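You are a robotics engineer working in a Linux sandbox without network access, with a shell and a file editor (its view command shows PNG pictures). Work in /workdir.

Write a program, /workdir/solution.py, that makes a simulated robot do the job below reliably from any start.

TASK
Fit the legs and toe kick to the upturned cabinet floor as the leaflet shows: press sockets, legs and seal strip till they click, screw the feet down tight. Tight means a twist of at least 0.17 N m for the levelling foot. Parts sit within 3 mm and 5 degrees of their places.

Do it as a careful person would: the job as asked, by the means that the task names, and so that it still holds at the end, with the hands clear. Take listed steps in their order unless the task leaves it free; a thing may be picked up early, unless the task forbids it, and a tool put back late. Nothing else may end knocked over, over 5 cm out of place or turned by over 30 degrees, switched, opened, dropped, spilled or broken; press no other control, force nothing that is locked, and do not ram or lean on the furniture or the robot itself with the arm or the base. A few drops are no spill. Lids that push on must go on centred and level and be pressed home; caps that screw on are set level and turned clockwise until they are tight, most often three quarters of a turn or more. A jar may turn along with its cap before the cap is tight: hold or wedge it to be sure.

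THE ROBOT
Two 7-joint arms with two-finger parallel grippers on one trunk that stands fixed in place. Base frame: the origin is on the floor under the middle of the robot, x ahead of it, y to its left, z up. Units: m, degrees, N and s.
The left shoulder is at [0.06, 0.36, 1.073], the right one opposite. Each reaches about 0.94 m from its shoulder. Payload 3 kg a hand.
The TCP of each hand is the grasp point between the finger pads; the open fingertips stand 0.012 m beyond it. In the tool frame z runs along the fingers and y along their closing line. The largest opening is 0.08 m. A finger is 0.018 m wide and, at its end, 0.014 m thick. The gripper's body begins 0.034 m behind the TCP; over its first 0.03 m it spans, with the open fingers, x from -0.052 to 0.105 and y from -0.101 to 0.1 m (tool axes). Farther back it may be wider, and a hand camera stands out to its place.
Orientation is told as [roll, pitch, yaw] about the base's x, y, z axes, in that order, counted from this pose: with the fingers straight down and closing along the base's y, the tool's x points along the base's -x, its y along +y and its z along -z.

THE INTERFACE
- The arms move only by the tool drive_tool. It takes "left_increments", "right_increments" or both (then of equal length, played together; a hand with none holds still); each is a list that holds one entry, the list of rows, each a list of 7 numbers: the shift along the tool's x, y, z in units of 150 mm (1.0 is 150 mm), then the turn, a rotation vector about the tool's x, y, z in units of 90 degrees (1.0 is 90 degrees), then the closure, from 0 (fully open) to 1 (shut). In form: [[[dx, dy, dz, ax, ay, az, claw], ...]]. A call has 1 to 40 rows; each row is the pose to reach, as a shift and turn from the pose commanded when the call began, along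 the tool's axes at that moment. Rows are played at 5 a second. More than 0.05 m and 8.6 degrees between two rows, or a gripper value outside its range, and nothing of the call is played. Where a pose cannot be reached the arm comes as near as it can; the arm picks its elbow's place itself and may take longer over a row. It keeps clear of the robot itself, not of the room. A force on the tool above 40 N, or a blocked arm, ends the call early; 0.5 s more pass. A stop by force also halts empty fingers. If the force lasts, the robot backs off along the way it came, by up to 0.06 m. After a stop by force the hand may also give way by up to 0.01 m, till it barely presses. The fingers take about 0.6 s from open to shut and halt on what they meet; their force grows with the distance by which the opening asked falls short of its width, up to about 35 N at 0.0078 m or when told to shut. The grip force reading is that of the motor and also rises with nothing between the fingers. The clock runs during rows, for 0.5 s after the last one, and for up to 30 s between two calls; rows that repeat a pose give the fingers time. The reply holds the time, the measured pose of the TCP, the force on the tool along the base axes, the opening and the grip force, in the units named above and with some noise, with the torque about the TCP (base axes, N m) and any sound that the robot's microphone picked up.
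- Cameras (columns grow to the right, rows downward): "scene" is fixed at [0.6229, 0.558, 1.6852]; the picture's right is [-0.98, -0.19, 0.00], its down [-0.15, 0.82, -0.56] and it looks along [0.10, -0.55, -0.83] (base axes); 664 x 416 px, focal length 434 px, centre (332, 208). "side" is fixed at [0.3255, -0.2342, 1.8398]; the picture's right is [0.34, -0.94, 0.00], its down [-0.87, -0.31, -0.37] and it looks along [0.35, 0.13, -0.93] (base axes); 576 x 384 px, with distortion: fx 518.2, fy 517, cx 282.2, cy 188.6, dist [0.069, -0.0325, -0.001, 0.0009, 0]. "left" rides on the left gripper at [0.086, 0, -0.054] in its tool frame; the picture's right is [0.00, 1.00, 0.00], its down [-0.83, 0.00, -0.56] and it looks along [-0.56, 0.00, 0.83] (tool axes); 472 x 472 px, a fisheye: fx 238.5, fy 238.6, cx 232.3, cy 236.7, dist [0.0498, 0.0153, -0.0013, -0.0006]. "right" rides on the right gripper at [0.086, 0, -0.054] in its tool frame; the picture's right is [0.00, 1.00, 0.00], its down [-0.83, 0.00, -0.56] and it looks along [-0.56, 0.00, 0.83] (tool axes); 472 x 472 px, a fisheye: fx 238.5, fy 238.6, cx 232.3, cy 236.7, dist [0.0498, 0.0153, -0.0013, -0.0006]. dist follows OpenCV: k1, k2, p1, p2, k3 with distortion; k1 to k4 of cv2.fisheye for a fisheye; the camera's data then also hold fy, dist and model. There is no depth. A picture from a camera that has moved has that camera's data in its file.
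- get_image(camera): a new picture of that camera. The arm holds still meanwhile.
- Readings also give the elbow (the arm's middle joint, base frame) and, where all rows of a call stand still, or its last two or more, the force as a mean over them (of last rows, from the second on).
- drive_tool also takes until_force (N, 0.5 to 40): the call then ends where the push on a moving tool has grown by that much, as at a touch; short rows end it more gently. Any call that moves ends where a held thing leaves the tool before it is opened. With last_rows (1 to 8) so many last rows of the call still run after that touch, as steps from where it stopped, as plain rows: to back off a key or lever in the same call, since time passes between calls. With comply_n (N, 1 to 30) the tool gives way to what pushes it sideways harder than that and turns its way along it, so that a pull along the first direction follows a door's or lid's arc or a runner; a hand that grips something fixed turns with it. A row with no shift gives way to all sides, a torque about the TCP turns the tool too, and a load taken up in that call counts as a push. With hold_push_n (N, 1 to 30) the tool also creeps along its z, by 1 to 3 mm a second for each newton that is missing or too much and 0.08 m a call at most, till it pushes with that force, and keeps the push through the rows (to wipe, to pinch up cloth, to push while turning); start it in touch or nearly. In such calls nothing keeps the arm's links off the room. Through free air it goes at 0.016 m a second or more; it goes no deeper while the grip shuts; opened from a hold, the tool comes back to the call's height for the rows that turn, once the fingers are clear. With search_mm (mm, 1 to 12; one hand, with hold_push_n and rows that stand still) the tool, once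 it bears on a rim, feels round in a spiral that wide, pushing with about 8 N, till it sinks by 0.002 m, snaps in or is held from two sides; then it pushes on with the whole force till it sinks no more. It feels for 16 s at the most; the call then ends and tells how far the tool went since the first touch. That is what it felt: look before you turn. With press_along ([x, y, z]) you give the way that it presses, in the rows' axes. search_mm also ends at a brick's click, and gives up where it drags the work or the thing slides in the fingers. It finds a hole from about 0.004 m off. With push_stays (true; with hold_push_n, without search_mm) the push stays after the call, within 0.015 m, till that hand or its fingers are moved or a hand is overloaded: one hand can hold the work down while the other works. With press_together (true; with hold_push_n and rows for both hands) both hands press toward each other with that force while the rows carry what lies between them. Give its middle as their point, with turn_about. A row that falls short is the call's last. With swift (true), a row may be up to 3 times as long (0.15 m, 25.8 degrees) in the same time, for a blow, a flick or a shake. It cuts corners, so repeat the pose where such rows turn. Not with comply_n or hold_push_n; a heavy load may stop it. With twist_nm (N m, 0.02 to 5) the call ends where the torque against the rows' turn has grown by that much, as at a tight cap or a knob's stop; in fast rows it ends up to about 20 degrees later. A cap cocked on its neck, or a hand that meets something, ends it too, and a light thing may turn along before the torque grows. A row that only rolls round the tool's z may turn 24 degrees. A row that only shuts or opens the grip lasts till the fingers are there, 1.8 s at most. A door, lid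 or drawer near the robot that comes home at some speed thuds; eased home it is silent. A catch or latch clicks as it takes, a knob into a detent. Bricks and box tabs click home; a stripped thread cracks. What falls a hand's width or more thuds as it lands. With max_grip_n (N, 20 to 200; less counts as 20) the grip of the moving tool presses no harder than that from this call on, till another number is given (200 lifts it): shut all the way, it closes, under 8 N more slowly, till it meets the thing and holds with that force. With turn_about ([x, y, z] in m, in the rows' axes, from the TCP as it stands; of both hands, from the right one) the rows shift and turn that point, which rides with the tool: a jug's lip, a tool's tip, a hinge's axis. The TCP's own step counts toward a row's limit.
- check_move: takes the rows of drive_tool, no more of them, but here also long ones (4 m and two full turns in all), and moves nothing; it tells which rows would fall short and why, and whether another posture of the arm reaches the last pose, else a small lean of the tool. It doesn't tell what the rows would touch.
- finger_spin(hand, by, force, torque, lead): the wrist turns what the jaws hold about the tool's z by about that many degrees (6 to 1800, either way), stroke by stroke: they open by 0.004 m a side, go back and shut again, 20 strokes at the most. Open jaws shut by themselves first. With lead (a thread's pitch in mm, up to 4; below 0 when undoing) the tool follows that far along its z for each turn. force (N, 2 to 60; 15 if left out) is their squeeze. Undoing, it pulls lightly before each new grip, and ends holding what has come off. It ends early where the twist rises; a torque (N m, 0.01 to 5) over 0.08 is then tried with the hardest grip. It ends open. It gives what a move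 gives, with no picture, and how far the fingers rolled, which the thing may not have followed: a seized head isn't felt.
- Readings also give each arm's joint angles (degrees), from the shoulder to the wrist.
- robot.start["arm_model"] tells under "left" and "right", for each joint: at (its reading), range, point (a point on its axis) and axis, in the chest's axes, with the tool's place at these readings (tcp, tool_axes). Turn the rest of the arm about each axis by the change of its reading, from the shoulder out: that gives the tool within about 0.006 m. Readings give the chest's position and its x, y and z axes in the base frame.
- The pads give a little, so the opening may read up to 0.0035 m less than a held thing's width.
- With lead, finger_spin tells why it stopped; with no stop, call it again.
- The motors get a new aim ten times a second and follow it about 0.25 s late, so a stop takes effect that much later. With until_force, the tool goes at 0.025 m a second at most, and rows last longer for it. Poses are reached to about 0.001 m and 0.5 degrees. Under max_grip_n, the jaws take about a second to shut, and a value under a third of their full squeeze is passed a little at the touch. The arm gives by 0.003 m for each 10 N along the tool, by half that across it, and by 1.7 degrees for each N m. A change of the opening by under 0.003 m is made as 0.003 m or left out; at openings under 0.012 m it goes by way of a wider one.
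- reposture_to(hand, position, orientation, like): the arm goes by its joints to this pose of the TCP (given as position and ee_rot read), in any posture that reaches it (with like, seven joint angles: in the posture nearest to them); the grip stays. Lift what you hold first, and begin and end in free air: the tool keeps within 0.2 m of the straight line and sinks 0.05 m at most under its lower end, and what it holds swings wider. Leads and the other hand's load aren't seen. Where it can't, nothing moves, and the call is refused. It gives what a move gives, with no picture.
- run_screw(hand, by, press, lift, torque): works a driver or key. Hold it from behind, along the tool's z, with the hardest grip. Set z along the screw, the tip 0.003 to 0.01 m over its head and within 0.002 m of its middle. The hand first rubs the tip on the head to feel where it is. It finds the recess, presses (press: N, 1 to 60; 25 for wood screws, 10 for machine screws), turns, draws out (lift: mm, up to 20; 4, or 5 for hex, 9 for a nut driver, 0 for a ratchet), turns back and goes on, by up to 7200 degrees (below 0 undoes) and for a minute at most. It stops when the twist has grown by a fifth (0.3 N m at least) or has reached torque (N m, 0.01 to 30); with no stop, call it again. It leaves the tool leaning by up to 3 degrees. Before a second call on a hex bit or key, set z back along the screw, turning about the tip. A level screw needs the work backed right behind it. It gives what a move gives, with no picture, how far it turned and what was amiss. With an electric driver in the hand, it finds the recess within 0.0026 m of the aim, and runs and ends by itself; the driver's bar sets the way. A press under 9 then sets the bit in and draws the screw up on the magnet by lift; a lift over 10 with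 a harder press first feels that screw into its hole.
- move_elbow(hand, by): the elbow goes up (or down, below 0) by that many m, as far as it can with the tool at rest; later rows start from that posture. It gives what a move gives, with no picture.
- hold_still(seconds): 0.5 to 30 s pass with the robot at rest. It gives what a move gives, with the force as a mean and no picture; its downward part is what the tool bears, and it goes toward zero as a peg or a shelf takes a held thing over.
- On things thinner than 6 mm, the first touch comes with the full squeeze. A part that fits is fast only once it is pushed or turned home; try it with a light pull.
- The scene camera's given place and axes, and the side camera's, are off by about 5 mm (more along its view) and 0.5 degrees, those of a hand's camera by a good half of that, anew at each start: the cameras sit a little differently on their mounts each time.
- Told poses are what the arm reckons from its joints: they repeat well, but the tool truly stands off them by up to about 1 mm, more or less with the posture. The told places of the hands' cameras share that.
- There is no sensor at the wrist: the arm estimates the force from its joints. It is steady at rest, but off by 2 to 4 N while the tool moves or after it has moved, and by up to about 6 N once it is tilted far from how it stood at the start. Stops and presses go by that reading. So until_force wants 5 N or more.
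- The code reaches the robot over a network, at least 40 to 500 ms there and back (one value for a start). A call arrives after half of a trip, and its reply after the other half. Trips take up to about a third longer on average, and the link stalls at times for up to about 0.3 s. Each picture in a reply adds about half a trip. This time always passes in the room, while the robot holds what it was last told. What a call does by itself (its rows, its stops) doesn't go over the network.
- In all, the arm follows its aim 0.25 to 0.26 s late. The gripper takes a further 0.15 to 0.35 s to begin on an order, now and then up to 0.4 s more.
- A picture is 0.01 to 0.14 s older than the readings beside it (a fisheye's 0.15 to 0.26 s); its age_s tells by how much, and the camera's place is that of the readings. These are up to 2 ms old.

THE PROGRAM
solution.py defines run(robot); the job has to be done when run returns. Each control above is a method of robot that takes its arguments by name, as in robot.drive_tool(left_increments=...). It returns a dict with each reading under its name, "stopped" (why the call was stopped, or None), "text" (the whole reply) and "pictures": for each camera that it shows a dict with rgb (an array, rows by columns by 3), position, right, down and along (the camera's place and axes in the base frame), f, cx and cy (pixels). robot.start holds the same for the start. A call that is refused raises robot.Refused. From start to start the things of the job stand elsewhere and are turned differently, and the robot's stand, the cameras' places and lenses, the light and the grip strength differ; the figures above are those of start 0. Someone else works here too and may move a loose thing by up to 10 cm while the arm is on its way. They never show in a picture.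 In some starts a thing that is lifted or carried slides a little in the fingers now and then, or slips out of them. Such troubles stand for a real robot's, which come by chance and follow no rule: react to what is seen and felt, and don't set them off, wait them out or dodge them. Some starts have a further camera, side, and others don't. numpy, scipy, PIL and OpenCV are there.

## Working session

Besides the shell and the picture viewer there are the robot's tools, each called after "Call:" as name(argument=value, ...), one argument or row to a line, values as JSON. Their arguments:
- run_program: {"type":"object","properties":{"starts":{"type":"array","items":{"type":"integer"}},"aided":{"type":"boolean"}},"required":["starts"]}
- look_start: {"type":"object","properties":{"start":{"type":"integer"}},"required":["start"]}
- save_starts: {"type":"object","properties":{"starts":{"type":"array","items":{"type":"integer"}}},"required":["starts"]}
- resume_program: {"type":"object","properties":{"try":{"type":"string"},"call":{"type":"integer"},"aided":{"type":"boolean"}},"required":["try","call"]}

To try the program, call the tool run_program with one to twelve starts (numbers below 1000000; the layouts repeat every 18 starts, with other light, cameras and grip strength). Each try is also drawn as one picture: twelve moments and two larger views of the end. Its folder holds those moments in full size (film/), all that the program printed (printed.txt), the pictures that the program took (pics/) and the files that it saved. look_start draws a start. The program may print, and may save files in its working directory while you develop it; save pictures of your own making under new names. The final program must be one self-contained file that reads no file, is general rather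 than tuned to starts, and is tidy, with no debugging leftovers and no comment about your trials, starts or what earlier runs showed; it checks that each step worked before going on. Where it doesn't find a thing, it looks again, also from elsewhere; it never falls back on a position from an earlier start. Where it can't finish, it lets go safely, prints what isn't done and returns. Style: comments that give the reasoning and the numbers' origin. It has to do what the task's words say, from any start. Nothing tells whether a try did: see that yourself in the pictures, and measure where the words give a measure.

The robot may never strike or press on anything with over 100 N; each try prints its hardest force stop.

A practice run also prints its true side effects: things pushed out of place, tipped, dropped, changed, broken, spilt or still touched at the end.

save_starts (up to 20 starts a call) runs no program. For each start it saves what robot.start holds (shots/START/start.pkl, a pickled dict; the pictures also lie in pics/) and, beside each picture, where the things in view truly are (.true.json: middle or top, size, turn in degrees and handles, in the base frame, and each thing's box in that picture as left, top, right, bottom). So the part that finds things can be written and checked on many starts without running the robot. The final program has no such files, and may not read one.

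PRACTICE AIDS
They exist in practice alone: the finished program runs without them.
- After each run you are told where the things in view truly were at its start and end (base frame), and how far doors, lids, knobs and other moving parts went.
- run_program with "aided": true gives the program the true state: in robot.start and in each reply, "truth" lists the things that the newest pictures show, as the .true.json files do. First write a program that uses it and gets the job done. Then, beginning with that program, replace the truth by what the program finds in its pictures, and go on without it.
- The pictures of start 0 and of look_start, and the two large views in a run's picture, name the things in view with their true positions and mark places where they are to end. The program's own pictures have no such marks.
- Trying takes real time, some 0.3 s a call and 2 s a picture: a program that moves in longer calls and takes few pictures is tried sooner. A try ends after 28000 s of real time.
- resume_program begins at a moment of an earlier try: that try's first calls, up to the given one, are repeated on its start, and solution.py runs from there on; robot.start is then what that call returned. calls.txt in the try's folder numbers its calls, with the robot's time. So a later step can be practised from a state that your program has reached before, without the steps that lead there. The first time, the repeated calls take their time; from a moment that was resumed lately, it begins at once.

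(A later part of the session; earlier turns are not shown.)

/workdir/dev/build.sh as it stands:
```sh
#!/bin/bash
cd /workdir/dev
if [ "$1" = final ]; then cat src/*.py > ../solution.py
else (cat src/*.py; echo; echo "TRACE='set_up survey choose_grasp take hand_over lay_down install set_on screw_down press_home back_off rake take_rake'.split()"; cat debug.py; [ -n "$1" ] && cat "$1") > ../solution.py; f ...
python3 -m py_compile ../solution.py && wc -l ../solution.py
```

View /workdir/runs/043_start0/film.png

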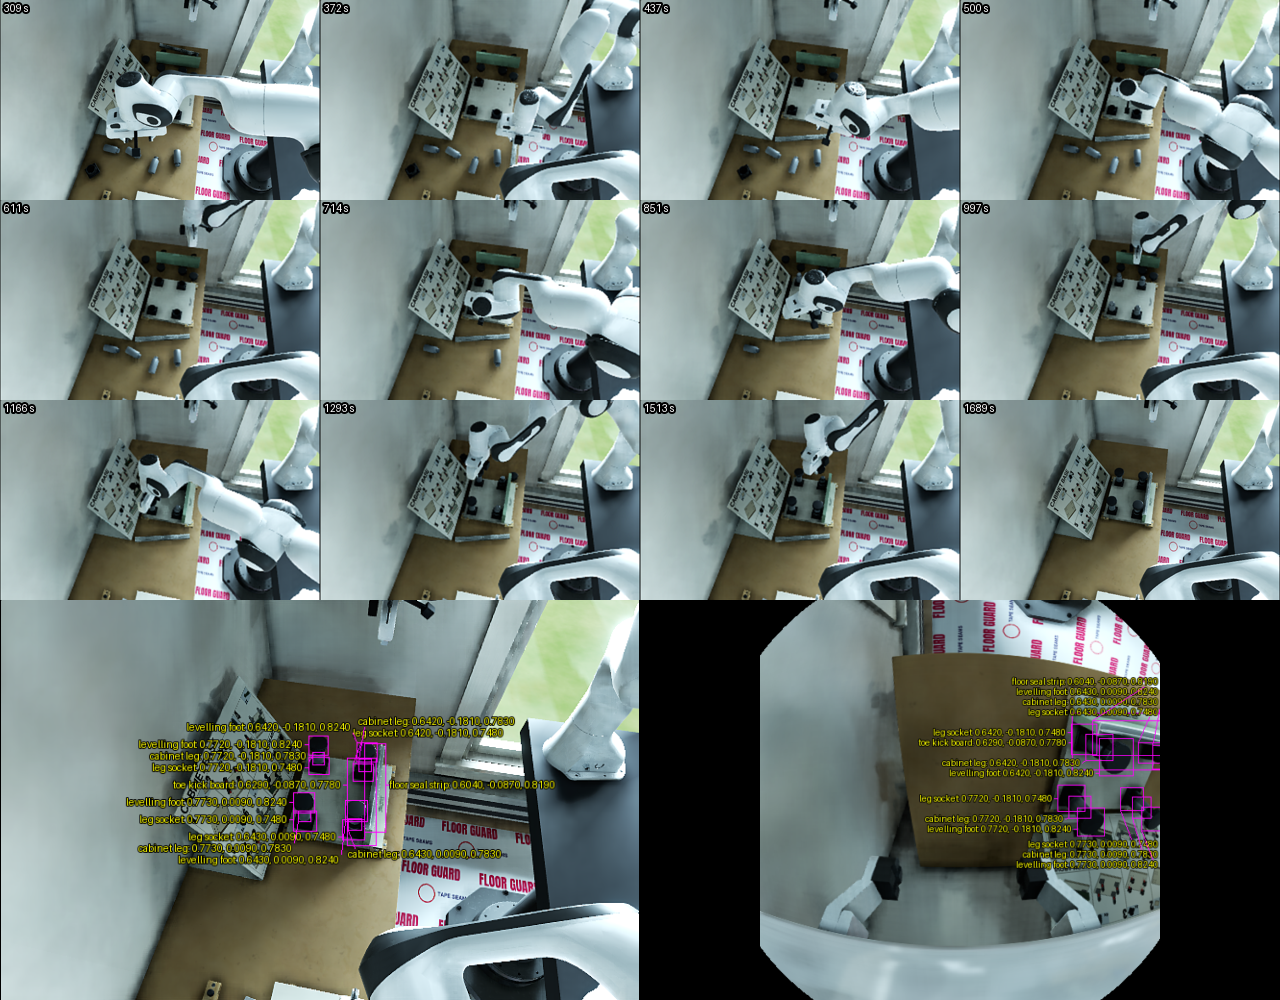

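```bash
cd /workdir/dev; ./build.sh; cat src/10_geometry.py src/20_parts.py
```

```text
2138 ../solution.py
import contextlib
import copy
import dataclasses
import functools
import itertools

import cv2
import numpy as np
from scipy.ndimage import maximum_filter1d, uniform_filter
from scipy.optimize import differential_evolution, least_squares
from scipy.spatial import ConvexHull, cKDTree
from scipy.spatial.transform import Rotation

# ---------------------------------------------------------------------------------------------
# Geometry. A pose is a 4 x 4 matrix; lengths are in metres and angles in degrees.
# ---------------------------------------------------------------------------------------------
MM = 0.001
X, Y, Z = np.eye(3)


def shift(offset):
    pose = np.eye(4)
    pose[:3, 3] = offset
    return pose


def spin(axis, degrees, about=(0, 0, 0)):
    pose = np.eye(4)
    pose[:3, :3] = cv2.Rodrigues(np.radians(degrees) * np.asarray(axis, float))[0]
    pose[:3, 3] = about - pose[:3, :3] @ about
    return pose


def inverse(pose):
    return np.linalg.inv(pose)


def apply(pose, points):
    return np.asarray(points) @ pose[:3, :3].T + pose[:3, 3]


def place(pose):
    return pose[:3, 3].copy()


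def norm(vectors):
    return np.linalg.norm(vectors, axis=-1)


def unit(vectors):
    return vectors / (norm(vectors)[..., None] + 1e-12)


def wrap(degrees, period=360):
    return (degrees + period / 2) % period - period / 2


def bearing(vector):
    return np.degrees(np.arctan2(vector[1], vector[0]))


def angle(a, b):
    return np.degrees(np.arccos(np.clip(unit(a) @ unit(b), -1, 1)))


def rotation_vector(pose):
    return Rotation.from_matrix(pose[:3, :3]).as_rotvec(degrees=True)


def swing(a, b, about=(0, 0, 0)):
    """The shortest turn that takes direction a to direction b."""
    return spin(unit(np.cross(a, b)), angle(a, b), about)


def nudge(step, about=(0, 0, 0)):
    """Six numbers, a shift and a rotation vector, as a pose."""
    return shift(step[:3]) @ spin(step[3:], 1, about)


def apart(a, b):
    """How far two poses are from each other, in metres and in degrees."""
    return norm(place(a) - place(b)), norm(rotation_vector(inverse(a) @ b))


class Solid:
    """The convex hull of some points (mm). Every shape is made of a few of these."""

    def __init__(self, points):
        points = np.asarray(points, float) * MM
        hull = ConvexHull(points)
        self.corners, self.centre = points[hull.vertices], points[hull.vertices].mean(0)
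        self.facets, self.facet_planes = points[hull.simplices], hull.equations
        planes = np.unique(hull.equations.round(7), axis=0)
        self.normals, self.offsets = planes[:, :3], -planes[:, 3]
        self.neighbours, self.radius = hull.neighbors, norm(self.corners - self.centre).max()

    def may_hide(self, eye, other):
        """A quick test: do the balls round the two overlap, as seen from the eye?"""
        a, b = self.centre - eye, other.centre - eye
        far_a, far_b = (a @ a) ** 0.5, (b @ b) ** 0.5
        apart = a / far_a - b / far_b
        return (apart @ apart) ** 0.5 < 1.5 * (self.radius / far_a + other.radius / far_b)

    def gap(self, points):
        """Distance from the outside, a little too small off the edges; below 0 inside."""
        return (points @ self.normals.T - self.offsets).max(-1)

    def entry(self, eye, points, grow):
        """Where each ray from the eye (or its own eye) enters; 1 is at its point, a miss infinite."""
        slope = (points - eye) @ self.normals.T + 1e-12
        reach = (self.offsets + grow - eye @ self.normals.T) / slope
        enter = np.where(slope < 0, reach, 0).max(-1)
        leave = np.where(slope > 0, reach, np.inf).min(-1)
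        return np.where(enter < leave, enter, np.inf)

    def rim(self, eye, spacing):
        """Points on the edges between facets seen and unseen, and the way out at each."""
        seen = self.facet_planes @ np.r_[eye, 1] > 0
        facet, opposite = np.nonzero(seen[:, None] & ~seen[self.neighbours])
        start = self.facets[facet, (opposite + 1) % 3]
        run = self.facets[facet, (opposite + 2) % 3] - start
        ends = np.cumsum(norm(run))
        marks = np.arange(spacing / 2, norm(run).sum(), spacing)
        edge = np.searchsorted(ends, marks)
        points = start[edge] + run[edge] * (1 - (ends[edge] - marks) / norm(run)[edge])[:, None]
        out = unit(np.cross(points - eye, run[edge]))
        return points, out * np.sign(((points - self.centre) * out).sum(1))[:, None]

    @functools.cache
    def skin(self, spacing):
        """Points all over the surface, about one to a cube of that size, and the corners."""
        points = []
        for facet in self.facets:
            count = int(2 * norm(facet - facet[[1, 2, 0]]).max() / spacing) + 1
            i, j = np.triu_indices(count + 1)
            points.append(np.c_[i, j - i, count - j] / count @ facet)
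        points = np.concatenate(points)
        outer_first = points[np.argsort(-norm(points - self.centre))]
        _, first = np.unique((outer_first / spacing).round(), axis=0, return_index=True)
        return outer_first[first]


def box(x, y, z, chamfer=0):
    """Each of x, y and z is a range, or the half width of a centred one."""
    ranges = np.array([r if np.ndim(r) else (-r, r) for r in (x, y, z)], float)
    inner = ranges + [chamfer, -chamfer]
    return Solid([corner for axis in np.eye(3, dtype=bool)
                  for corner in itertools.product(*np.where(axis[:, None], ranges, inner))])


def lathe(*profile, x=0, y=0, sides=36):
    """A body of revolution about z, from (radius, height) pairs."""
    turn = np.arange(sides) * 2 * np.pi / sides
    return Solid([(x + r * np.cos(t), y + r * np.sin(t), z) for r, z in profile for t in turn])


class Thing:
    """Solids at a pose. A part also has its Kind and, in the jaws, the Grip by which it is held."""

    def __init__(self, solids, pose, kind=None, grip=None):
        self.solids, self.pose, self.kind, self.grip = solids, pose, kind, grip
        self.corners = np.concatenate([solid.corners for solid in solids])
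        self.local_centre = (self.corners.min(0) + self.corners.max(0)) / 2
        self.radius = norm(self.corners - self.local_centre).max()

    @property
    def centre(self):
        return apply(self.pose, self.local_centre)

    def at(self, pose):
        twin = copy.copy(self)
        twin.pose = pose
        return twin

    def heights(self):
        z = apply(self.pose, self.corners)[:, 2]
        return z.min(), z.max()

    def gap(self, points, within):
        """The least distance to any of the points, or `within` if that is less."""
        near = apply(inverse(self.pose), points[norm(points - self.centre) < self.radius + within])
        return min(solid.gap(near).min(initial=within) for solid in self.solids)

    def entry(self, eye, points, grow=0.0):
        back = inverse(self.pose)
        eye, points = apply(back, eye), apply(back, points)
        return np.min([solid.entry(eye, points, grow) for solid in self.solids], axis=0)

    def outline(self, eye, spacing):
        """Points on the silhouette as seen from the eye, and the way out at each."""
        eye = apply(inverse(self.pose), eye)
        rims = []
        for solid in self.solids:
            points, out = solid.rim(eye, spacing)
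            free = np.ones(len(points), bool)
            for other in self.solids:
                if other is not solid and other.may_hide(eye, solid):
                    free &= np.isinf(other.entry(eye, points + 0.2 * MM * out, 0))
            rims.append((points[free], out[free]))
        points, out = (np.concatenate(column) for column in zip(*rims))
        return apply(self.pose, points), out @ self.pose[:3, :3].T

    def skin(self, spacing):
        return apply(self.pose, np.concatenate([solid.skin(spacing) for solid in self.solids]))

    def core(self):
        """Points well inside the main solid."""
        main = self.solids[0]
        return apply(self.pose, 0.7 * main.skin(6 * MM) + 0.3 * main.centre)


# ---------------------------------------------------------------------------------------------
# The parts, the cabinet floor and the hand. All sizes (mm) are measured from close pictures.
# A part's frame has its origin at the middle of its underside, as it stands when fitted.
# ---------------------------------------------------------------------------------------------
@dataclasses.dataclass(eq=False)
class Grip:
    """A way for the jaws to hold a part."""
    width: float        # between the jaws
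    handles: list       # places for the pads' middle
    run: np.ndarray     # how far from there they may be, either way, if need be
    across: np.ndarray  # the line along which the jaws close
    step: int = 360     # all this repeats after such a turn about z; 15 stands for a round place


@dataclasses.dataclass(eq=False)
class Kind:
    name: str
    count: int
    solids: list        # the main one comes first
    period: int         # it fits the same after this turn about z; 0: after any turn
    shade: tuple        # least and most brightness, as a share of the bench's
    seat: float         # height of its origin over the panel once fitted
    entry: float        # how far above that it first meets what takes it
    bears: float        # and how far above that it rests till it is pressed or screwed home
    rests: list         # the turns from upright in which it lies still on a flat top, upright first
    grips: list         # the one by which it is fitted comes first
    delivered: int = 0  # the rest in which it is laid out

    def at(self, pose, grip=None):
        return Thing(self.solids, pose, self, grip or self.grips[0])

    def resting(self, rest, spot, yaw=0):
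        """The part lying so, with its middle over a spot of the ground."""
        thing = self.at(spin(Z, yaw) @ rest)
        return thing.at(shift(spot - thing.centre * [1, 1, 0] - thing.heights()[0] * Z) @ thing.pose)


PEGS = list(itertools.product((-16, 16), repeat=2))
CLIP_X, CLIP_Y = 95, 38         # the clips' middles, along the toe kick and off it


def clip(x):
    """One of the toe kick's C-shaped clips, with its stem and its plate."""
    ring = [Solid([(x + r * np.cos(t), CLIP_Y + r * np.sin(t), z) for r in (16.8, 19.7)
                   for t in np.radians([start, start + 19]) for z in (44, 56)])
            for start in range(47, 313, 19)]
    return ring + [box((x - 6, x + 6), (8, 20), (44, 56)), box((x - 19, x + 19), (8, 10), (36, 63))]


# The slanting rests follow from the sizes: plate and collar, stem and disc, edge and clips.
SOCKET = Kind('socket', 4, [box(25.5, 25.5, (10.5, 17.7), 1.4), lathe((20.4, 15), (20.4, 40))]
              + [lathe((3.3, 0), (4.3, 2), (4.3, 11), x=x, y=y, sides=8) for x, y in PEGS],
              period=90, shade=(0, 1.0), seat=-10, entry=10, bears=2,
              rests=[spin(Y, turn) for turn in (0, 102, 180)],
              grips=[Grip(40.5, [30 * Z], 8 * Z, Y, 15), Grip(51, [12 * Z, (-14, 0, 13)], 8 * X, Y, 90)])
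# A lying leg is taken near its plain end, which leaves room for the other hand; one that lies
# crosswise at the edge of the arm's reach, from end to end.
LEG = Kind('leg', 4, [lathe((14.4, 0), (16.1, 1.7), (16.1, 58.8), (13.4, 62.2)),
                      lathe((10.7, 61), (10.7, 73), (9.7, 74))],
           period=0, shade=(0.5, 5), seat=8, entry=22, bears=2.5,
           rests=[spin(Y, turn) for turn in (0, 90)], delivered=1,
           grips=[Grip(32, [49 * Z], 10 * Z, Y, 15), Grip(32, [16 * Z], 25 * Z, Y, 10),
                  Grip(74, [37 * Z], 0 * Z, Z)])
# A foot is held by the rim of its disc, by its stem, or from end to end.
FOOT = Kind('foot', 4, [lathe((25.2, 19), (25.4, 30.6), (24.8, 32)),
                        lathe((14.7, 0), (15.6, 0.9), (15.6, 20))],
            period=0, shade=(0, 1.3), seat=70, entry=12, bears=9,
            rests=[spin(Y, turn) for turn in (0, 62, 90, 180)],
            grips=[Grip(50, [26 * Z], 4 * Z, Y, 15), Grip(31, [6 * Z], 3 * Z, Y, 15),
                   Grip(32, [(12, 0, 16)], 4 * X, Z, 90)])
# The toe kick is held by its top edge, by a clip, or by its bottom edge.
BOARD = Kind('toe kick', 1, [box(134, 8, (0, 80))] + clip(CLIP_X) + clip(-CLIP_X),
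             period=360, shade=(0.3, 6), seat=0, entry=38, bears=0,
             rests=[spin(X, turn) for turn in (0, -41.5, 90)],
             grips=[Grip(16, [63 * Z, 66 * Z], 70 * X, Y),
                    Grip(32, [(x - 2.7, 52, 50) for x in (CLIP_X, -CLIP_X)], 2 * Z, X),
                    Grip(16, [15 * Z], 110 * X, Y)])
# The strip is taken off its middle: the camera then sees an end, and so any slide.
STRIP = Kind('seal strip', 1, [box(134, 10.3, (0, 13)), box(134, 1.5, (12, 21))],
             period=180, shade=(0.3, 4), seat=70.3, entry=10.5, bears=2,
             rests=[spin(X, turn) for turn in (0, 90)],
             grips=[Grip(20.5, [(40, 0, 9), (-40, 0, 9)], 80 * X, Y),
                    Grip(21, [(40, 0, 10.5), (-40, 0, 10.5)], 80 * X, Z)])
KINDS = [SOCKET, LEG, BOARD, FOOT, STRIP]       # in the leaflet's order
# The far stations come first, so that a leaning hand never has to reach over a taller part.
STEPS = [(kind, station) for kind in KINDS for station in (range(4) if kind.count > 1 else [None])]

# The panel's frame: origin at the middle of its top, x away from its front edge.
PANEL = [box(125, 134, (-18, 0))]
STATIONS = np.array([(86, 95, 0), (86, -95, 0), (-44, 95, 0), (-44, -95, 0)]) * MM
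HOLES = np.array([station + np.array([x, y, 0]) * MM for station in STATIONS for x, y in PEGS])
HOLE = [lathe((4.7, -0.1), (4.7, 0), sides=24)]
CORNER_BLOCKS = [box(sorted((85 * x, 140 * x)), sorted((95 * y, 149 * y)), (-18, -3))
                 for x in (1, -1) for y in (1, -1)]

# The leaflet's stand is a wedge; its origin is at the middle of its front edge.
LEAFLET = [Solid([(x, y, z) for x, z in ((0, 0), (193, 0), (193, 265)) for y in (-210, 210)])]


@functools.cache
def hand_solids(opening):
    """The hand in the tool frame at an opening in whole mm; its camera sees the first five."""
    half = opening / 2
    solids = []
    for side in (1, -1):
        solids.append(box(9, sorted((side * half, side * (half + 14))), (-5, 12.5)))
        solids.append(Solid([(x, side * (half + y), z) for x in (-11, 11)
                             for y, z in ((0, -5), (14, -5), (27, -20), (27, -34), (0, -34))]))
    body = Solid([(side * x, y, z) for side in (1, -1) for y in (-102, 102)
                  for x, z in ((21, -34), (33, -100))])
    plug, camera, stay = (box((-52, -25), 17, (-80, -45)), box((74, 108), 16, (-85, -48)),
                          box((30, 80), 10, (-100, -70)))
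    wrist, knob = lathe((48, -260), (48, -100), sides=16), box(95, 28, (-150, -115))
    return solids + [body, plug, camera, stay, wrist, knob]
```

Call:
run_program(
  starts=[43,44,45,46,47,48,49,50,51,52,53,58],
  aided=true,
)

```text
start 43: the program ran to its end; ended at 1556 s after 731 calls; force stops 0; side effects: none; picture: runs/044_start43/film.png
truly, at the start (base frame, m): toe kick board middle [0.72, -0.403, 0.76], turned 2.0 degrees; leg socket middle [0.608, 0.094, 0.74], turned 176.0 degrees; leg socket middle [0.862, 0.374, 0.74], turned -59.0 degrees; leg socket middle [0.721, 0.099, 0.74], turned -88.0 degrees; leg socket middle [0.651, 0.32, 0.74], turned 153.0 degrees; cabinet leg middle [0.755, 0.205, 0.736], turned -135.0 degrees; cabinet leg middle [0.658, 0.186, 0.736], turned -17.0 degrees; cabinet leg middle [0.726, 0.322, 0.736], turned 83.0 degrees; cabinet leg middle [0.559, 0.224, 0.736], turned -3.0 degrees; levelling foot middle [0.537, -0.309, 0.736], turned 40.0 degrees; levelling foot middle [0.663, -0.292, 0.736], turned -3.0 degrees; levelling foot middle [0.731, -0.271, 0.736], turned 178.0 degrees; levelling foot middle [0.911, -0.275, 0.736], turned -113.0 degrees; floor seal strip middle [0.661, -0.475, 0.73], turned -176.0 degrees; cabinet floor panel middle [0.688, -0.085, 0.729], turned -90.0 degrees
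truly, at the end (base frame, m): toe kick board middle [0.629, -0.085, 0.778], turned -90.0 degrees; leg socket middle [0.772, -0.181, 0.748], turned 180.0 degrees; leg socket middle [0.642, -0.18, 0.748], turned -90.0 degrees; leg socket middle [0.773, 0.009, 0.748], turned 0.0 degrees; leg socket middle [0.643, 0.01, 0.748], turned 90.0 degrees; cabinet leg middle [0.643, 0.01, 0.783], turned 79.0 degrees; cabinet leg middle [0.772, -0.181, 0.783], turned 60.0 degrees; cabinet leg middle [0.642, -0.18, 0.783], turned 60.0 degrees; cabinet leg middle [0.773, 0.009, 0.783], turned -60.0 degrees; levelling foot middle [0.773, 0.009, 0.824], turned -155.0 degrees; levelling foot middle [0.772, -0.181, 0.824], turned -168.0 degrees; levelling foot middle [0.643, 0.01, 0.824], turned -77.0 degrees; levelling foot middle [0.642, -0.18, 0.824], turned -6.0 degrees; floor seal strip middle [0.604, -0.085, 0.818], turned -90.0 degrees; door plank middle [0.655, 0.578, 0.732], turned 0.0 degrees; door plank middle [0.655, 0.503, 0.732], turned 0.0 degrees
Trouble: the socket is not where it was.
Trouble: the socket slipped out of the left hand.
All parts are fitted.

start 44: the program ran to its end; ended at 1422 s after 709 calls; force stops 0; side effects: none; picture: runs/044_start44/film.png
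truly, at the start (base frame, m): toe kick board middle [0.68, -0.393, 0.76], turned -178.0 degrees; leg socket middle [0.816, 0.348, 0.74], turned -81.0 degrees; leg socket middle [0.701, 0.274, 0.74], turned -105.0 degrees; leg socket middle [0.55, 0.223, 0.74], turned 177.0 degrees; leg socket middle [0.785, 0.196, 0.74], turned -160.0 degrees; cabinet leg middle [0.93, 0.313, 0.736], turned -72.0 degrees; cabinet leg middle [0.59, 0.335, 0.736], turned 153.0 degrees; cabinet leg middle [0.567, 0.161, 0.736], turned 143.0 degrees; cabinet leg middle [0.672, 0.167, 0.736], turned -98.0 degrees; levelling foot middle [0.577, -0.301, 0.736], turned 92.0 degrees; levelling foot middle [0.671, -0.309, 0.736], turned -104.0 degrees; levelling foot middle [0.76, -0.301, 0.736], turned -112.0 degrees; levelling foot middle [0.862, -0.305, 0.736], turned 176.0 degrees; floor seal strip middle [0.699, -0.484, 0.73], turned 7.0 degrees; cabinet floor panel middle [0.688, -0.085, 0.729], turned -90.0 degrees; door plank middle [0.655, 0.428, 0.732], turned 0.0 degrees
truly, at the end (base frame, m): toe kick board middle [0.629, -0.086, 0.778], turned -90.0 degrees; leg socket middle [0.642, -0.181, 0.748], turned -90.0 degrees; leg socket middle [0.772, 0.009, 0.748], turned -90.0 degrees; leg socket middle [0.772, -0.181, 0.748], turned 89.0 degrees; leg socket middle [0.642, 0.009, 0.748], turned 180.0 degrees; cabinet leg middle [0.642, -0.181, 0.783], turned -31.0 degrees; cabinet leg middle [0.642, 0.009, 0.783], turned 165.0 degrees; cabinet leg middle [0.772, 0.009, 0.783], turned -60.0 degrees; cabinet leg middle [0.772, -0.181, 0.783], turned 60.0 degrees; levelling foot middle [0.772, -0.181, 0.824], turned -148.0 degrees; levelling foot middle [0.642, 0.009, 0.824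], turned 1.0 degrees; levelling foot middle [0.772, 0.009, 0.824], turned 53.0 degrees; levelling foot middle [0.642, -0.181, 0.824], turned -19.0 degrees; floor seal strip middle [0.604, -0.086, 0.818], turned 90.0 degrees; door plank middle [0.655, 0.578, 0.732], turned 0.0 degrees; door plank middle [0.655, 0.503, 0.732], turned 0.0 degrees
Trouble: the leg is not where it was.
All parts are fitted.

start 45: the program ran to its end; ended at 1410 s after 681 calls; force stops 0; side effects: none; picture: runs/044_start45/film.png
truly, at the start (base frame, m): toe kick board middle [0.695, -0.394, 0.76], turned -178.0 degrees; leg socket middle [0.568, 0.125, 0.74], turned 178.0 degrees; leg socket middle [0.606, 0.356, 0.74], turned -10.0 degrees; leg socket middle [0.805, 0.375, 0.74], turned 102.0 degrees; leg socket middle [0.786, 0.248, 0.74], turned -164.0 degrees; cabinet leg middle [0.784, 0.142, 0.736], turned -46.0 degrees; cabinet leg middle [0.579, 0.253, 0.736], turned -100.0 degrees; cabinet leg middle [0.659, 0.111, 0.736], turned -130.0 degrees; cabinet leg middle [0.68, 0.222, 0.736], turned -83.0 degrees; levelling foot middle [0.56, -0.284, 0.736], turned -70.0 degrees; levelling foot middle [0.647, -0.278, 0.736], turned 50.0 degrees; levelling foot middle [0.744, -0.301, 0.736], turned -114.0 degrees; levelling foot middle [0.884, -0.345, 0.736], turned -39.0 degrees; floor seal strip middle [0.707, -0.47, 0.73], turned 1.0 degrees; door plank middle [0.655, 0.428, 0.732], turned 0.0 degrees; cabinet floor panel middle [0.688, -0.085, 0.729], turned -90.0 degrees
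truly, at the end (base frame, m): toe kick board middle [0.63, -0.085, 0.778], turned -90.0 degrees; leg socket middle [0.773, 0.009, 0.748], turned -180.0 degrees; leg socket middle [0.643, -0.18, 0.748], turned -90.0 degrees; leg socket middle [0.643, 0.01, 0.748], turned 90.0 degrees; leg socket middle [0.773, -0.181, 0.748], turned 180.0 degrees; cabinet leg middle [0.773, 0.009, 0.783], turned 45.0 degrees; cabinet leg middle [0.643, 0.01, 0.783], turned 75.0 degrees; cabinet leg middle [0.643, -0.18, 0.783], turned 59.0 degrees; cabinet leg middle [0.773, -0.181, 0.783], turned 60.0 degrees; levelling foot middle [0.773, -0.181, 0.824], turned 35.0 degrees; levelling foot middle [0.643, 0.01, 0.824], turned 155.0 degrees; levelling foot middle [0.773, 0.009, 0.824], turned 22.0 degrees; levelling foot middle [0.643, -0.18, 0.824], turned 111.0 degrees; floor seal strip middle [0.604, -0.085, 0.818], turned 90.0 degrees; door plank middle [0.655, 0.578, 0.732], turned 0.0 degrees; door plank middle [0.655, 0.503, 0.732], turned 0.0 degrees
All parts are fitted.

start 46: the program ran to its end; ended at 1377 s after 743 calls; force stops 0; side effects: none; picture: runs/044_start46/film.png
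truly, at the start (base frame, m): toe kick board middle [0.682, -0.394, 0.76], turned 178.0 degrees; leg socket middle [0.684, 0.332, 0.74], turned 15.0 degrees; leg socket middle [0.758, 0.195, 0.74], turned -103.0 degrees; leg socket middle [0.615, 0.221, 0.74], turned 15.0 degrees; leg socket middle [0.583, 0.129, 0.74], turned 42.0 degrees; cabinet leg middle [0.577, 0.346, 0.736], turned 132.0 degrees; cabinet leg middle [0.55, 0.221, 0.736], turned 103.0 degrees; cabinet leg middle [0.822, 0.306, 0.736], turned 132.0 degrees; cabinet leg middle [0.933, 0.234, 0.736], turned -3.0 degrees; levelling foot middle [0.586, -0.291, 0.736], turned 50.0 degrees; levelling foot middle [0.681, -0.268, 0.736], turned -90.0 degrees; levelling foot middle [0.779, -0.28, 0.736], turned -80.0 degrees; levelling foot middle [0.913, -0.359, 0.736], turned 57.0 degrees; floor seal strip middle [0.772, -0.478, 0.73], turned -3.0 degrees; door plank middle [0.655, 0.428, 0.732], turned 0.0 degrees; cabinet floor panel middle [0.688, -0.085, 0.729], turned -90.0 degrees
truly, at the end (base frame, m): toe kick board middle [0.629, -0.085, 0.778], turned -90.0 degrees; leg socket middle [0.642, 0.009, 0.748], turned 0.0 degrees; leg socket middle [0.642, -0.181, 0.748], turned -90.0 degrees; leg socket middle [0.772, -0.181, 0.748], turned 0.0 degrees; leg socket middle [0.772, 0.009, 0.748], turned 90.0 degrees; cabinet leg middle [0.772, -0.181, 0.783], turned -180.0 degrees; cabinet leg middle [0.772, 0.009, 0.783], turned -45.0 degrees; cabinet leg middle [0.642, 0.009, 0.783], turned -64.0 degrees; cabinet leg middle [0.642, -0.181, 0.783], turned 67.0 degrees; levelling foot middle [0.772, -0.181, 0.824], turned 171.0 degrees; levelling foot middle [0.642, 0.009, 0.824], turned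 0.0 degrees; levelling foot middle [0.772, 0.009, 0.824], turned 55.0 degrees; levelling foot middle [0.642, -0.181, 0.824], turned 149.0 degrees; floor seal strip middle [0.604, -0.085, 0.818], turned 90.0 degrees; door plank middle [0.655, 0.578, 0.732], turned 0.0 degrees; door plank middle [0.655, 0.503, 0.732], turned 0.0 degrees
Trouble: the left hand met something on its way to the leg.
All parts are fitted.

start 47: the program ran to its end; ended at 1394 s after 714 calls; force stops 0; side effects: none; picture: runs/044_start47/film.png
truly, at the start (base frame, m): toe kick board middle [0.696, -0.375, 0.76], turned -178.0 degrees; leg socket middle [0.673, 0.2, 0.74], turned 136.0 degrees; leg socket middle [0.606, 0.108, 0.74], turned 35.0 degrees; leg socket middle [0.735, 0.355, 0.74], turned 120.0 degrees; leg socket middle [0.779, 0.198, 0.74], turned 171.0 degrees; cabinet leg middle [0.771, 0.116, 0.736], turned 149.0 degrees; cabinet leg middle [0.786, 0.284, 0.736], turned 112.0 degrees; cabinet leg middle [0.611, 0.289, 0.736], turned -41.0 degrees; cabinet leg middle [0.93, 0.255, 0.736], turned -77.0 degrees; levelling foot middle [0.579, -0.278, 0.736], turned -4.0 degrees; levelling foot middle [0.658, -0.261, 0.736], turned -91.0 degrees; levelling foot middle [0.737, -0.264, 0.736], turned 84.0 degrees; levelling foot middle [0.917, -0.317, 0.736], turned 7.0 degrees; floor seal strip middle [0.745, -0.463, 0.73], turned 10.0 degrees; door plank middle [0.655, 0.428, 0.732], turned 0.0 degrees; door plank middle [0.655, 0.503, 0.732], turned 0.0 degrees
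truly, at the end (base frame, m): toe kick board middle [0.631, -0.086, 0.778], turned -90.0 degrees; leg socket middle [0.774, 0.009, 0.748], turned 180.0 degrees; leg socket middle [0.773, -0.181, 0.748], turned 0.0 degrees; leg socket middle [0.643, -0.18, 0.748], turned 180.0 degrees; leg socket middle [0.644, 0.01, 0.748], turned 180.0 degrees; cabinet leg middle [0.773, -0.181, 0.783], turned 60.0 degrees; cabinet leg middle [0.644, 0.01, 0.783], turned -179.0 degrees; cabinet leg middle [0.774, 0.009, 0.783], turned 45.0 degrees; cabinet leg middle [0.643, -0.18, 0.783], turned 71.0 degrees; levelling foot middle [0.774, 0.009, 0.824], turned 11.0 degrees; levelling foot middle [0.773, -0.181, 0.824], turned -16.0 degrees; levelling foot middle [0.644, 0.01, 0.824], turned -171.0 degrees; levelling foot middle [0.643, -0.18, 0.824], turned 127.0 degrees; floor seal strip middle [0.605, -0.086, 0.819], turned 90.0 degrees; door plank middle [0.655, 0.578, 0.732], turned 0.0 degrees; door plank middle [0.655, 0.503, 0.732], turned 0.0 degrees
Trouble: the leg is not where it was.
All parts are fitted.

start 48: the program ran to its end; ended at 1324 s after 742 calls; force stops 0; side effects: none; picture: runs/044_start48/film.png
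truly, at the start (base frame, m): toe kick board middle [0.681, -0.391, 0.76], turned 179.0 degrees; leg socket middle [0.647, 0.094, 0.74], turned 95.0 degrees; leg socket middle [0.701, 0.345, 0.74], turned -172.0 degrees; leg socket middle [0.904, 0.231, 0.74], turned 75.0 degrees; leg socket middle [0.583, 0.184, 0.74], turned -41.0 degrees; cabinet leg middle [0.719, 0.145, 0.736], turned 76.0 degrees; cabinet leg middle [0.74, 0.225, 0.736], turned -14.0 degrees; cabinet leg middle [0.817, 0.258, 0.736], turned -62.0 degrees; cabinet leg middle [0.832, 0.378, 0.736], turned -45.0 degrees; levelling foot middle [0.586, -0.295, 0.736], turned 32.0 degrees; levelling foot middle [0.667, -0.289, 0.736], turned -86.0 degrees; levelling foot middle [0.913, -0.345, 0.736], turned 98.0 degrees; levelling foot middle [0.773, -0.274, 0.736], turned 98.0 degrees; floor seal strip middle [0.686, -0.467, 0.73], turned -6.0 degrees; cabinet floor panel middle [0.688, -0.085, 0.729], turned -90.0 degrees; door plank middle [0.655, 0.428, 0.732], turned 0.0 degrees
truly, at the end (base frame, m): toe kick board middle [0.629, -0.086, 0.778], turned -90.0 degrees; leg socket middle [0.772, -0.18, 0.748], turned 90.0 degrees; leg socket middle [0.643, 0.01, 0.748], turned 180.0 degrees; leg socket middle [0.642, -0.18, 0.748], turned 89.0 degrees; leg socket middle [0.773, 0.01, 0.748], turned 0.0 degrees; cabinet leg middle [0.772, -0.18, 0.783], turned 60.0 degrees; cabinet leg middle [0.643, 0.01, 0.783], turned 115.0 degrees; cabinet leg middle [0.773, 0.01, 0.783], turned 45.0 degrees; cabinet leg middle [0.642, -0.18, 0.783], turned 92.0 degrees; levelling foot middle [0.773, 0.01, 0.824], turned -162.0 degrees; levelling foot middle [0.643, 0.01, 0.824], turned 19.0 degrees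; levelling foot middle [0.642, -0.18, 0.824], turned -142.0 degrees; levelling foot middle [0.772, -0.18, 0.824], turned -157.0 degrees; floor seal strip middle [0.604, -0.086, 0.818], turned 90.0 degrees; door plank middle [0.655, 0.578, 0.732], turned 0.0 degrees; door plank middle [0.655, 0.503, 0.732], turned 0.0 degrees
Trouble: the socket slipped out of the right hand.
Trouble: the leg is not where it was.
All parts are fitted.

start 49: the program ran to its end; ended at 1660 s after 755 calls; force stops 0; side effects: none; picture: runs/044_start49/film.png
truly, at the start (base frame, m): toe kick board middle [0.693, -0.401, 0.76], turned -175.0 degrees; leg socket middle [0.758, 0.143, 0.74], turned -165.0 degrees; leg socket middle [0.586, 0.119, 0.74], turned 83.0 degrees; leg socket middle [0.707, 0.345, 0.74], turned 164.0 degrees; leg socket middle [0.566, 0.216, 0.74], turned 173.0 degrees; cabinet leg middle [0.665, 0.109, 0.736], turned 104.0 degrees; cabinet leg middle [0.67, 0.242, 0.736], turned 50.0 degrees; cabinet leg middle [0.792, 0.31, 0.736], turned 64.0 degrees; cabinet leg middle [0.935, 0.294, 0.736], turned 67.0 degrees; levelling foot middle [0.595, -0.29, 0.736], turned -98.0 degrees; levelling foot middle [0.673, -0.299, 0.736], turned -85.0 degrees; levelling foot middle [0.756, -0.292, 0.736], turned -67.0 degrees; levelling foot middle [0.884, -0.381, 0.736], turned -136.0 degrees; floor seal strip middle [0.704, -0.489, 0.73], turned -174.0 degrees; cabinet floor panel middle [0.688, -0.085, 0.729], turned -90.0 degrees
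truly, at the end (base frame, m): toe kick board middle [0.629, -0.085, 0.778], turned -90.0 degrees; leg socket middle [0.642, 0.009, 0.748], turned -180.0 degrees; leg socket middle [0.772, -0.181, 0.748], turned 0.0 degrees; leg socket middle [0.642, -0.181, 0.748], turned 91.0 degrees; leg socket middle [0.772, 0.009, 0.748], turned -180.0 degrees; cabinet leg middle [0.772, 0.009, 0.783], turned -60.0 degrees; cabinet leg middle [0.772, -0.181, 0.783], turned 63.0 degrees; cabinet leg middle [0.642, 0.009, 0.783], turned 76.0 degrees; cabinet leg middle [0.642, -0.181, 0.783], turned 161.0 degrees; levelling foot middle [0.772, -0.181, 0.824], turned 27.0 degrees; levelling foot middle [0.642, 0.009, 0.824], turned 26.0 degrees; levelling foot middle [0.772, 0.009, 0.824], turned -37.0 degrees; levelling foot middle [0.642, -0.181, 0.824], turned 30.0 degrees; floor seal strip middle [0.604, -0.085, 0.818], turned -90.0 degrees; door plank middle [0.655, 0.578, 0.732], turned 0.0 degrees; door plank middle [0.655, 0.503, 0.732], turned 0.0 degrees
Trouble: the socket slipped out of the left hand.
Trouble: the leg is not where it was.
All parts are fitted.

start 50: the program ran to its end; ended at 1502 s after 719 calls; force stops 0; side effects: none; picture: runs/044_start50/film.png
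truly, at the start (base frame, m): toe kick board middle [0.697, -0.388, 0.76], turned 178.0 degrees; leg socket middle [0.583, 0.318, 0.74], turned 115.0 degrees; leg socket middle [0.713, 0.202, 0.74], turned -43.0 degrees; leg socket middle [0.542, 0.105, 0.74], turned 178.0 degrees; leg socket middle [0.746, 0.112, 0.74], turned 82.0 degrees; cabinet leg middle [0.644, 0.109, 0.736], turned 128.0 degrees; cabinet leg middle [0.7, 0.305, 0.736], turned 58.0 degrees; cabinet leg middle [0.539, 0.19, 0.736], turned 94.0 degrees; cabinet leg middle [0.921, 0.32, 0.736], turned -88.0 degrees; levelling foot middle [0.569, -0.305, 0.736], turned -95.0 degrees; levelling foot middle [0.697, -0.29, 0.736], turned -89.0 degrees; levelling foot middle [0.912, -0.31, 0.736], turned 94.0 degrees; levelling foot middle [0.819, -0.285, 0.736], turned 156.0 degrees; floor seal strip middle [0.761, -0.48, 0.73], turned 3.0 degrees; cabinet floor panel middle [0.688, -0.085, 0.729], turned -90.0 degrees; door plank middle [0.655, 0.428, 0.732], turned 0.0 degrees
truly, at the end (base frame, m): toe kick board middle [0.63, -0.086, 0.778], turned -90.0 degrees; leg socket middle [0.643, 0.01, 0.748], turned 90.0 degrees; leg socket middle [0.773, 0.009, 0.748], turned 0.0 degrees; leg socket middle [0.772, -0.181, 0.748], turned 90.0 degrees; leg socket middle [0.642, -0.18, 0.748], turned 90.0 degrees; cabinet leg middle [0.643, 0.01, 0.783], turned -75.0 degrees; cabinet leg middle [0.772, -0.181, 0.783], turned 60.0 degrees; cabinet leg middle [0.773, 0.009, 0.783], turned -46.0 degrees; cabinet leg middle [0.642, -0.18, 0.783], turned 21.0 degrees; levelling foot middle [0.773, 0.009, 0.824], turned -66.0 degrees; levelling foot middle [0.643, 0.01, 0.824], turned 16.0 degrees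; levelling foot middle [0.642, -0.18, 0.824], turned -147.0 degrees; levelling foot middle [0.772, -0.181, 0.824], turned -99.0 degrees; floor seal strip middle [0.605, -0.086, 0.818], turned 90.0 degrees; door plank middle [0.655, 0.578, 0.732], turned 0.0 degrees; door plank middle [0.655, 0.503, 0.732], turned 0.0 degrees
Trouble: the right hand met something on its way to the toe kick.
All parts are fitted.

start 51: the program ran to its end; ended at 1321 s after 706 calls; force stops 0; side effects: none; picture: runs/044_start51/film.png
truly, at the start (base frame, m): toe kick board middle [0.671, -0.373, 0.76], turned -4.0 degrees; leg socket middle [0.736, 0.217, 0.74], turned -74.0 degrees; leg socket middle [0.698, 0.106, 0.74], turned 43.0 degrees; leg socket middle [0.551, 0.088, 0.74], turned 87.0 degrees; leg socket middle [0.601, 0.257, 0.74], turned 32.0 degrees; cabinet leg middle [0.89, 0.267, 0.736], turned 174.0 degrees; cabinet leg middle [0.797, 0.363, 0.736], turned -76.0 degrees; cabinet leg middle [0.571, 0.167, 0.736], turned -138.0 degrees; cabinet leg middle [0.774, 0.095, 0.736], turned 148.0 degrees; levelling foot middle [0.567, -0.276, 0.736], turned -91.0 degrees; levelling foot middle [0.668, -0.285, 0.736], turned -104.0 degrees; levelling foot middle [0.777, -0.274, 0.736], turned -97.0 degrees; levelling foot middle [0.854, -0.377, 0.736], turned 73.0 degrees; floor seal strip middle [0.739, -0.484, 0.73], turned 0.0 degrees; door plank middle [0.655, 0.428, 0.732], turned 0.0 degrees; cabinet floor panel middle [0.688, -0.085, 0.729], turned -90.0 degrees
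truly, at the end (base frame, m): toe kick board middle [0.629, -0.085, 0.778], turned -90.0 degrees; leg socket middle [0.642, 0.009, 0.748], turned -90.0 degrees; leg socket middle [0.642, -0.181, 0.748], turned 90.0 degrees; leg socket middle [0.772, -0.181, 0.748], turned 0.0 degrees; leg socket middle [0.772, 0.009, 0.748], turned 90.0 degrees; cabinet leg middle [0.642, -0.181, 0.783], turned 72.0 degrees; cabinet leg middle [0.772, 0.009, 0.783], turned 45.0 degrees; cabinet leg middle [0.772, -0.181, 0.783], turned 61.0 degrees; cabinet leg middle [0.642, 0.009, 0.783], turned -85.0 degrees; levelling foot middle [0.642, 0.009, 0.824], turned -15.0 degrees; levelling foot middle [0.772, -0.181, 0.824], turned -14.0 degrees; levelling foot middle [0.772, 0.009, 0.824], turned 38.0 degrees; levelling foot middle [0.642, -0.181, 0.824], turned -107.0 degrees; floor seal strip middle [0.604, -0.085, 0.819], turned 90.0 degrees; door plank middle [0.655, 0.578, 0.732], turned 0.0 degrees; door plank middle [0.655, 0.503, 0.732], turned 0.0 degrees
All parts are fitted.

start 52: the program ran to its end; ended at 1215 s after 667 calls; force stops 0; side effects: none; picture: runs/044_start52/film.png
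truly, at the start (base frame, m): toe kick board middle [0.668, -0.37, 0.76], turned -179.0 degrees; leg socket middle [0.628, 0.126, 0.74], turned -88.0 degrees; leg socket middle [0.59, 0.276, 0.74], turned -32.0 degrees; leg socket middle [0.757, 0.231, 0.74], turned 65.0 degrees; leg socket middle [0.757, 0.139, 0.74], turned -104.0 degrees; cabinet leg middle [0.834, 0.338, 0.736], turned -8.0 degrees; cabinet leg middle [0.667, 0.212, 0.736], turned 89.0 degrees; cabinet leg middle [0.851, 0.234, 0.736], turned 175.0 degrees; cabinet leg middle [0.543, 0.153, 0.736], turned 66.0 degrees; levelling foot middle [0.578, -0.279, 0.736], turned -177.0 degrees; levelling foot middle [0.669, -0.282, 0.736], turned -87.0 degrees; levelling foot middle [0.815, -0.288, 0.736], turned -82.0 degrees; levelling foot middle [0.902, -0.325, 0.736], turned 30.0 degrees; floor seal strip middle [0.678, -0.441, 0.73], turned 1.0 degrees; cabinet floor panel middle [0.688, -0.085, 0.729], turned -90.0 degrees; door plank middle [0.655, 0.428, 0.732], turned 0.0 degrees
truly, at the end (base frame, m): toe kick board middle [0.629, -0.085, 0.778], turned -90.0 degrees; leg socket middle [0.772, -0.181, 0.748], turned -90.0 degrees; leg socket middle [0.642, -0.181, 0.748], turned 0.0 degrees; leg socket middle [0.772, 0.009, 0.748], turned 90.0 degrees; leg socket middle [0.642, 0.009, 0.748], turned -90.0 degrees; cabinet leg middle [0.772, -0.181, 0.783], turned 60.0 degrees; cabinet leg middle [0.642, 0.009, 0.783], turned 76.0 degrees; cabinet leg middle [0.642, -0.181, 0.783], turned 61.0 degrees; cabinet leg middle [0.772, 0.009, 0.783], turned -30.0 degrees; levelling foot middle [0.642, 0.009, 0.824], turned -101.0 degrees; levelling foot middle [0.772, -0.181, 0.824], turned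 3.0 degrees; levelling foot middle [0.772, 0.009, 0.824], turned 68.0 degrees; levelling foot middle [0.642, -0.181, 0.824], turned 151.0 degrees; floor seal strip middle [0.604, -0.085, 0.819], turned 90.0 degrees; door plank middle [0.655, 0.578, 0.732], turned 0.0 degrees; door plank middle [0.655, 0.503, 0.732], turned 0.0 degrees
All parts are fitted.

start 53: the program ran to its end; ended at 1350 s after 704 calls; force stops 0; side effects: none; picture: runs/044_start53/film.png
truly, at the start (base frame, m): toe kick board middle [0.833, -0.386, 0.76], turned 175.0 degrees; leg socket middle [0.611, 0.124, 0.74], turned -36.0 degrees; leg socket middle [0.598, 0.295, 0.74], turned 69.0 degrees; leg socket middle [0.766, 0.126, 0.74], turned -98.0 degrees; leg socket middle [0.675, 0.209, 0.74], turned -79.0 degrees; cabinet leg middle [0.773, 0.222, 0.736], turned 156.0 degrees; cabinet leg middle [0.897, 0.264, 0.736], turned 32.0 degrees; cabinet leg middle [0.741, 0.365, 0.736], turned 164.0 degrees; cabinet leg middle [0.825, 0.326, 0.736], turned -85.0 degrees; levelling foot middle [0.64, -0.357, 0.736], turned 92.0 degrees; levelling foot middle [0.636, -0.269, 0.736], turned -87.0 degrees; levelling foot middle [0.862, -0.286, 0.736], turned 9.0 degrees; levelling foot middle [0.582, -0.435, 0.736], turned -57.0 degrees; floor seal strip middle [0.81, -0.493, 0.73], turned 171.0 degrees; cabinet floor panel middle [0.688, -0.085, 0.729], turned -90.0 degrees
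truly, at the end (base frame, m): toe kick board middle [0.63, -0.083, 0.778], turned -90.0 degrees; leg socket middle [0.772, -0.18, 0.748], turned -90.0 degrees; leg socket middle [0.773, 0.01, 0.748], turned 90.0 degrees; leg socket middle [0.642, -0.179, 0.748], turned -90.0 degrees; leg socket middle [0.643, 0.011, 0.748], turned -90.0 degrees; cabinet leg middle [0.643, 0.011, 0.783], turned 75.0 degrees; cabinet leg middle [0.642, -0.179, 0.783], turned 71.0 degrees; cabinet leg middle [0.773, 0.01, 0.783], turned 120.0 degrees; cabinet leg middle [0.772, -0.18, 0.783], turned 63.0 degrees; levelling foot middle [0.773, 0.01, 0.824], turned -104.0 degrees; levelling foot middle [0.643, 0.011, 0.824], turned 18.0 degrees; levelling foot middle [0.642, -0.179, 0.824], turned 143.0 degrees; levelling foot middle [0.772, -0.18, 0.824], turned 82.0 degrees; floor seal strip middle [0.604, -0.083, 0.818], turned 90.0 degrees; door plank middle [0.655, 0.578, 0.732], turned 0.0 degrees; door plank middle [0.655, 0.503, 0.732], turned 0.0 degrees
Trouble: the leg is not where it was.
All parts are fitted.

start 58: the program ran to its end; ended at 1442 s after 720 calls; force stops 0; side effects: none; picture: runs/044_start58/film.png
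truly, at the start (base frame, m): toe kick board middle [0.694, -0.403, 0.76], turned 178.0 degrees; leg socket middle [0.688, 0.338, 0.74], turned 41.0 degrees; leg socket middle [0.57, 0.113, 0.74], turned 34.0 degrees; leg socket middle [0.579, 0.208, 0.74], turned 27.0 degrees; leg socket middle [0.572, 0.306, 0.74], turned 163.0 degrees; cabinet leg middle [0.731, 0.132, 0.736], turned -48.0 degrees; cabinet leg middle [0.873, 0.308, 0.736], turned 26.0 degrees; cabinet leg middle [0.755, 0.226, 0.736], turned -128.0 degrees; cabinet leg middle [0.654, 0.209, 0.736], turned -79.0 degrees; levelling foot middle [0.579, -0.321, 0.736], turned 86.0 degrees; levelling foot middle [0.678, -0.322, 0.736], turned -96.0 degrees; levelling foot middle [0.765, -0.311, 0.736], turned -94.0 degrees; levelling foot middle [0.94, -0.31, 0.736], turned -102.0 degrees; floor seal strip middle [0.665, -0.491, 0.73], turned 8.0 degrees; cabinet floor panel middle [0.688, -0.085, 0.729], turned -90.0 degrees
truly, at the end (base frame, m): toe kick board middle [0.629, -0.086, 0.778], turned -90.0 degrees; leg socket middle [0.642, -0.18, 0.748], turned -90.0 degrees; leg socket middle [0.772, -0.18, 0.748], turned 0.0 degrees; leg socket middle [0.642, 0.01, 0.748], turned 0.0 degrees; leg socket middle [0.772, 0.01, 0.748], turned -180.0 degrees; cabinet leg middle [0.772, -0.18, 0.783], turned 60.0 degrees; cabinet leg middle [0.642, -0.18, 0.783], turned 58.0 degrees; cabinet leg middle [0.642, 0.01, 0.783], turned -130.0 degrees; cabinet leg middle [0.772, 0.01, 0.783], turned 45.0 degrees; levelling foot middle [0.642, 0.01, 0.824], turned -139.0 degrees; levelling foot middle [0.772, 0.01, 0.824], turned 68.0 degrees; levelling foot middle [0.772, -0.18, 0.824], turned 26.0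 degrees; levelling foot middle [0.642, -0.18, 0.824], turned 10.0 degrees; floor seal strip middle [0.604, -0.086, 0.818], turned 90.0 degrees; door plank middle [0.655, 0.578, 0.732], turned 0.0 degrees; door plank middle [0.655, 0.503, 0.732], turned 0.0 degrees
Trouble: the leg slipped out of the left hand.
All parts are fitted.
```

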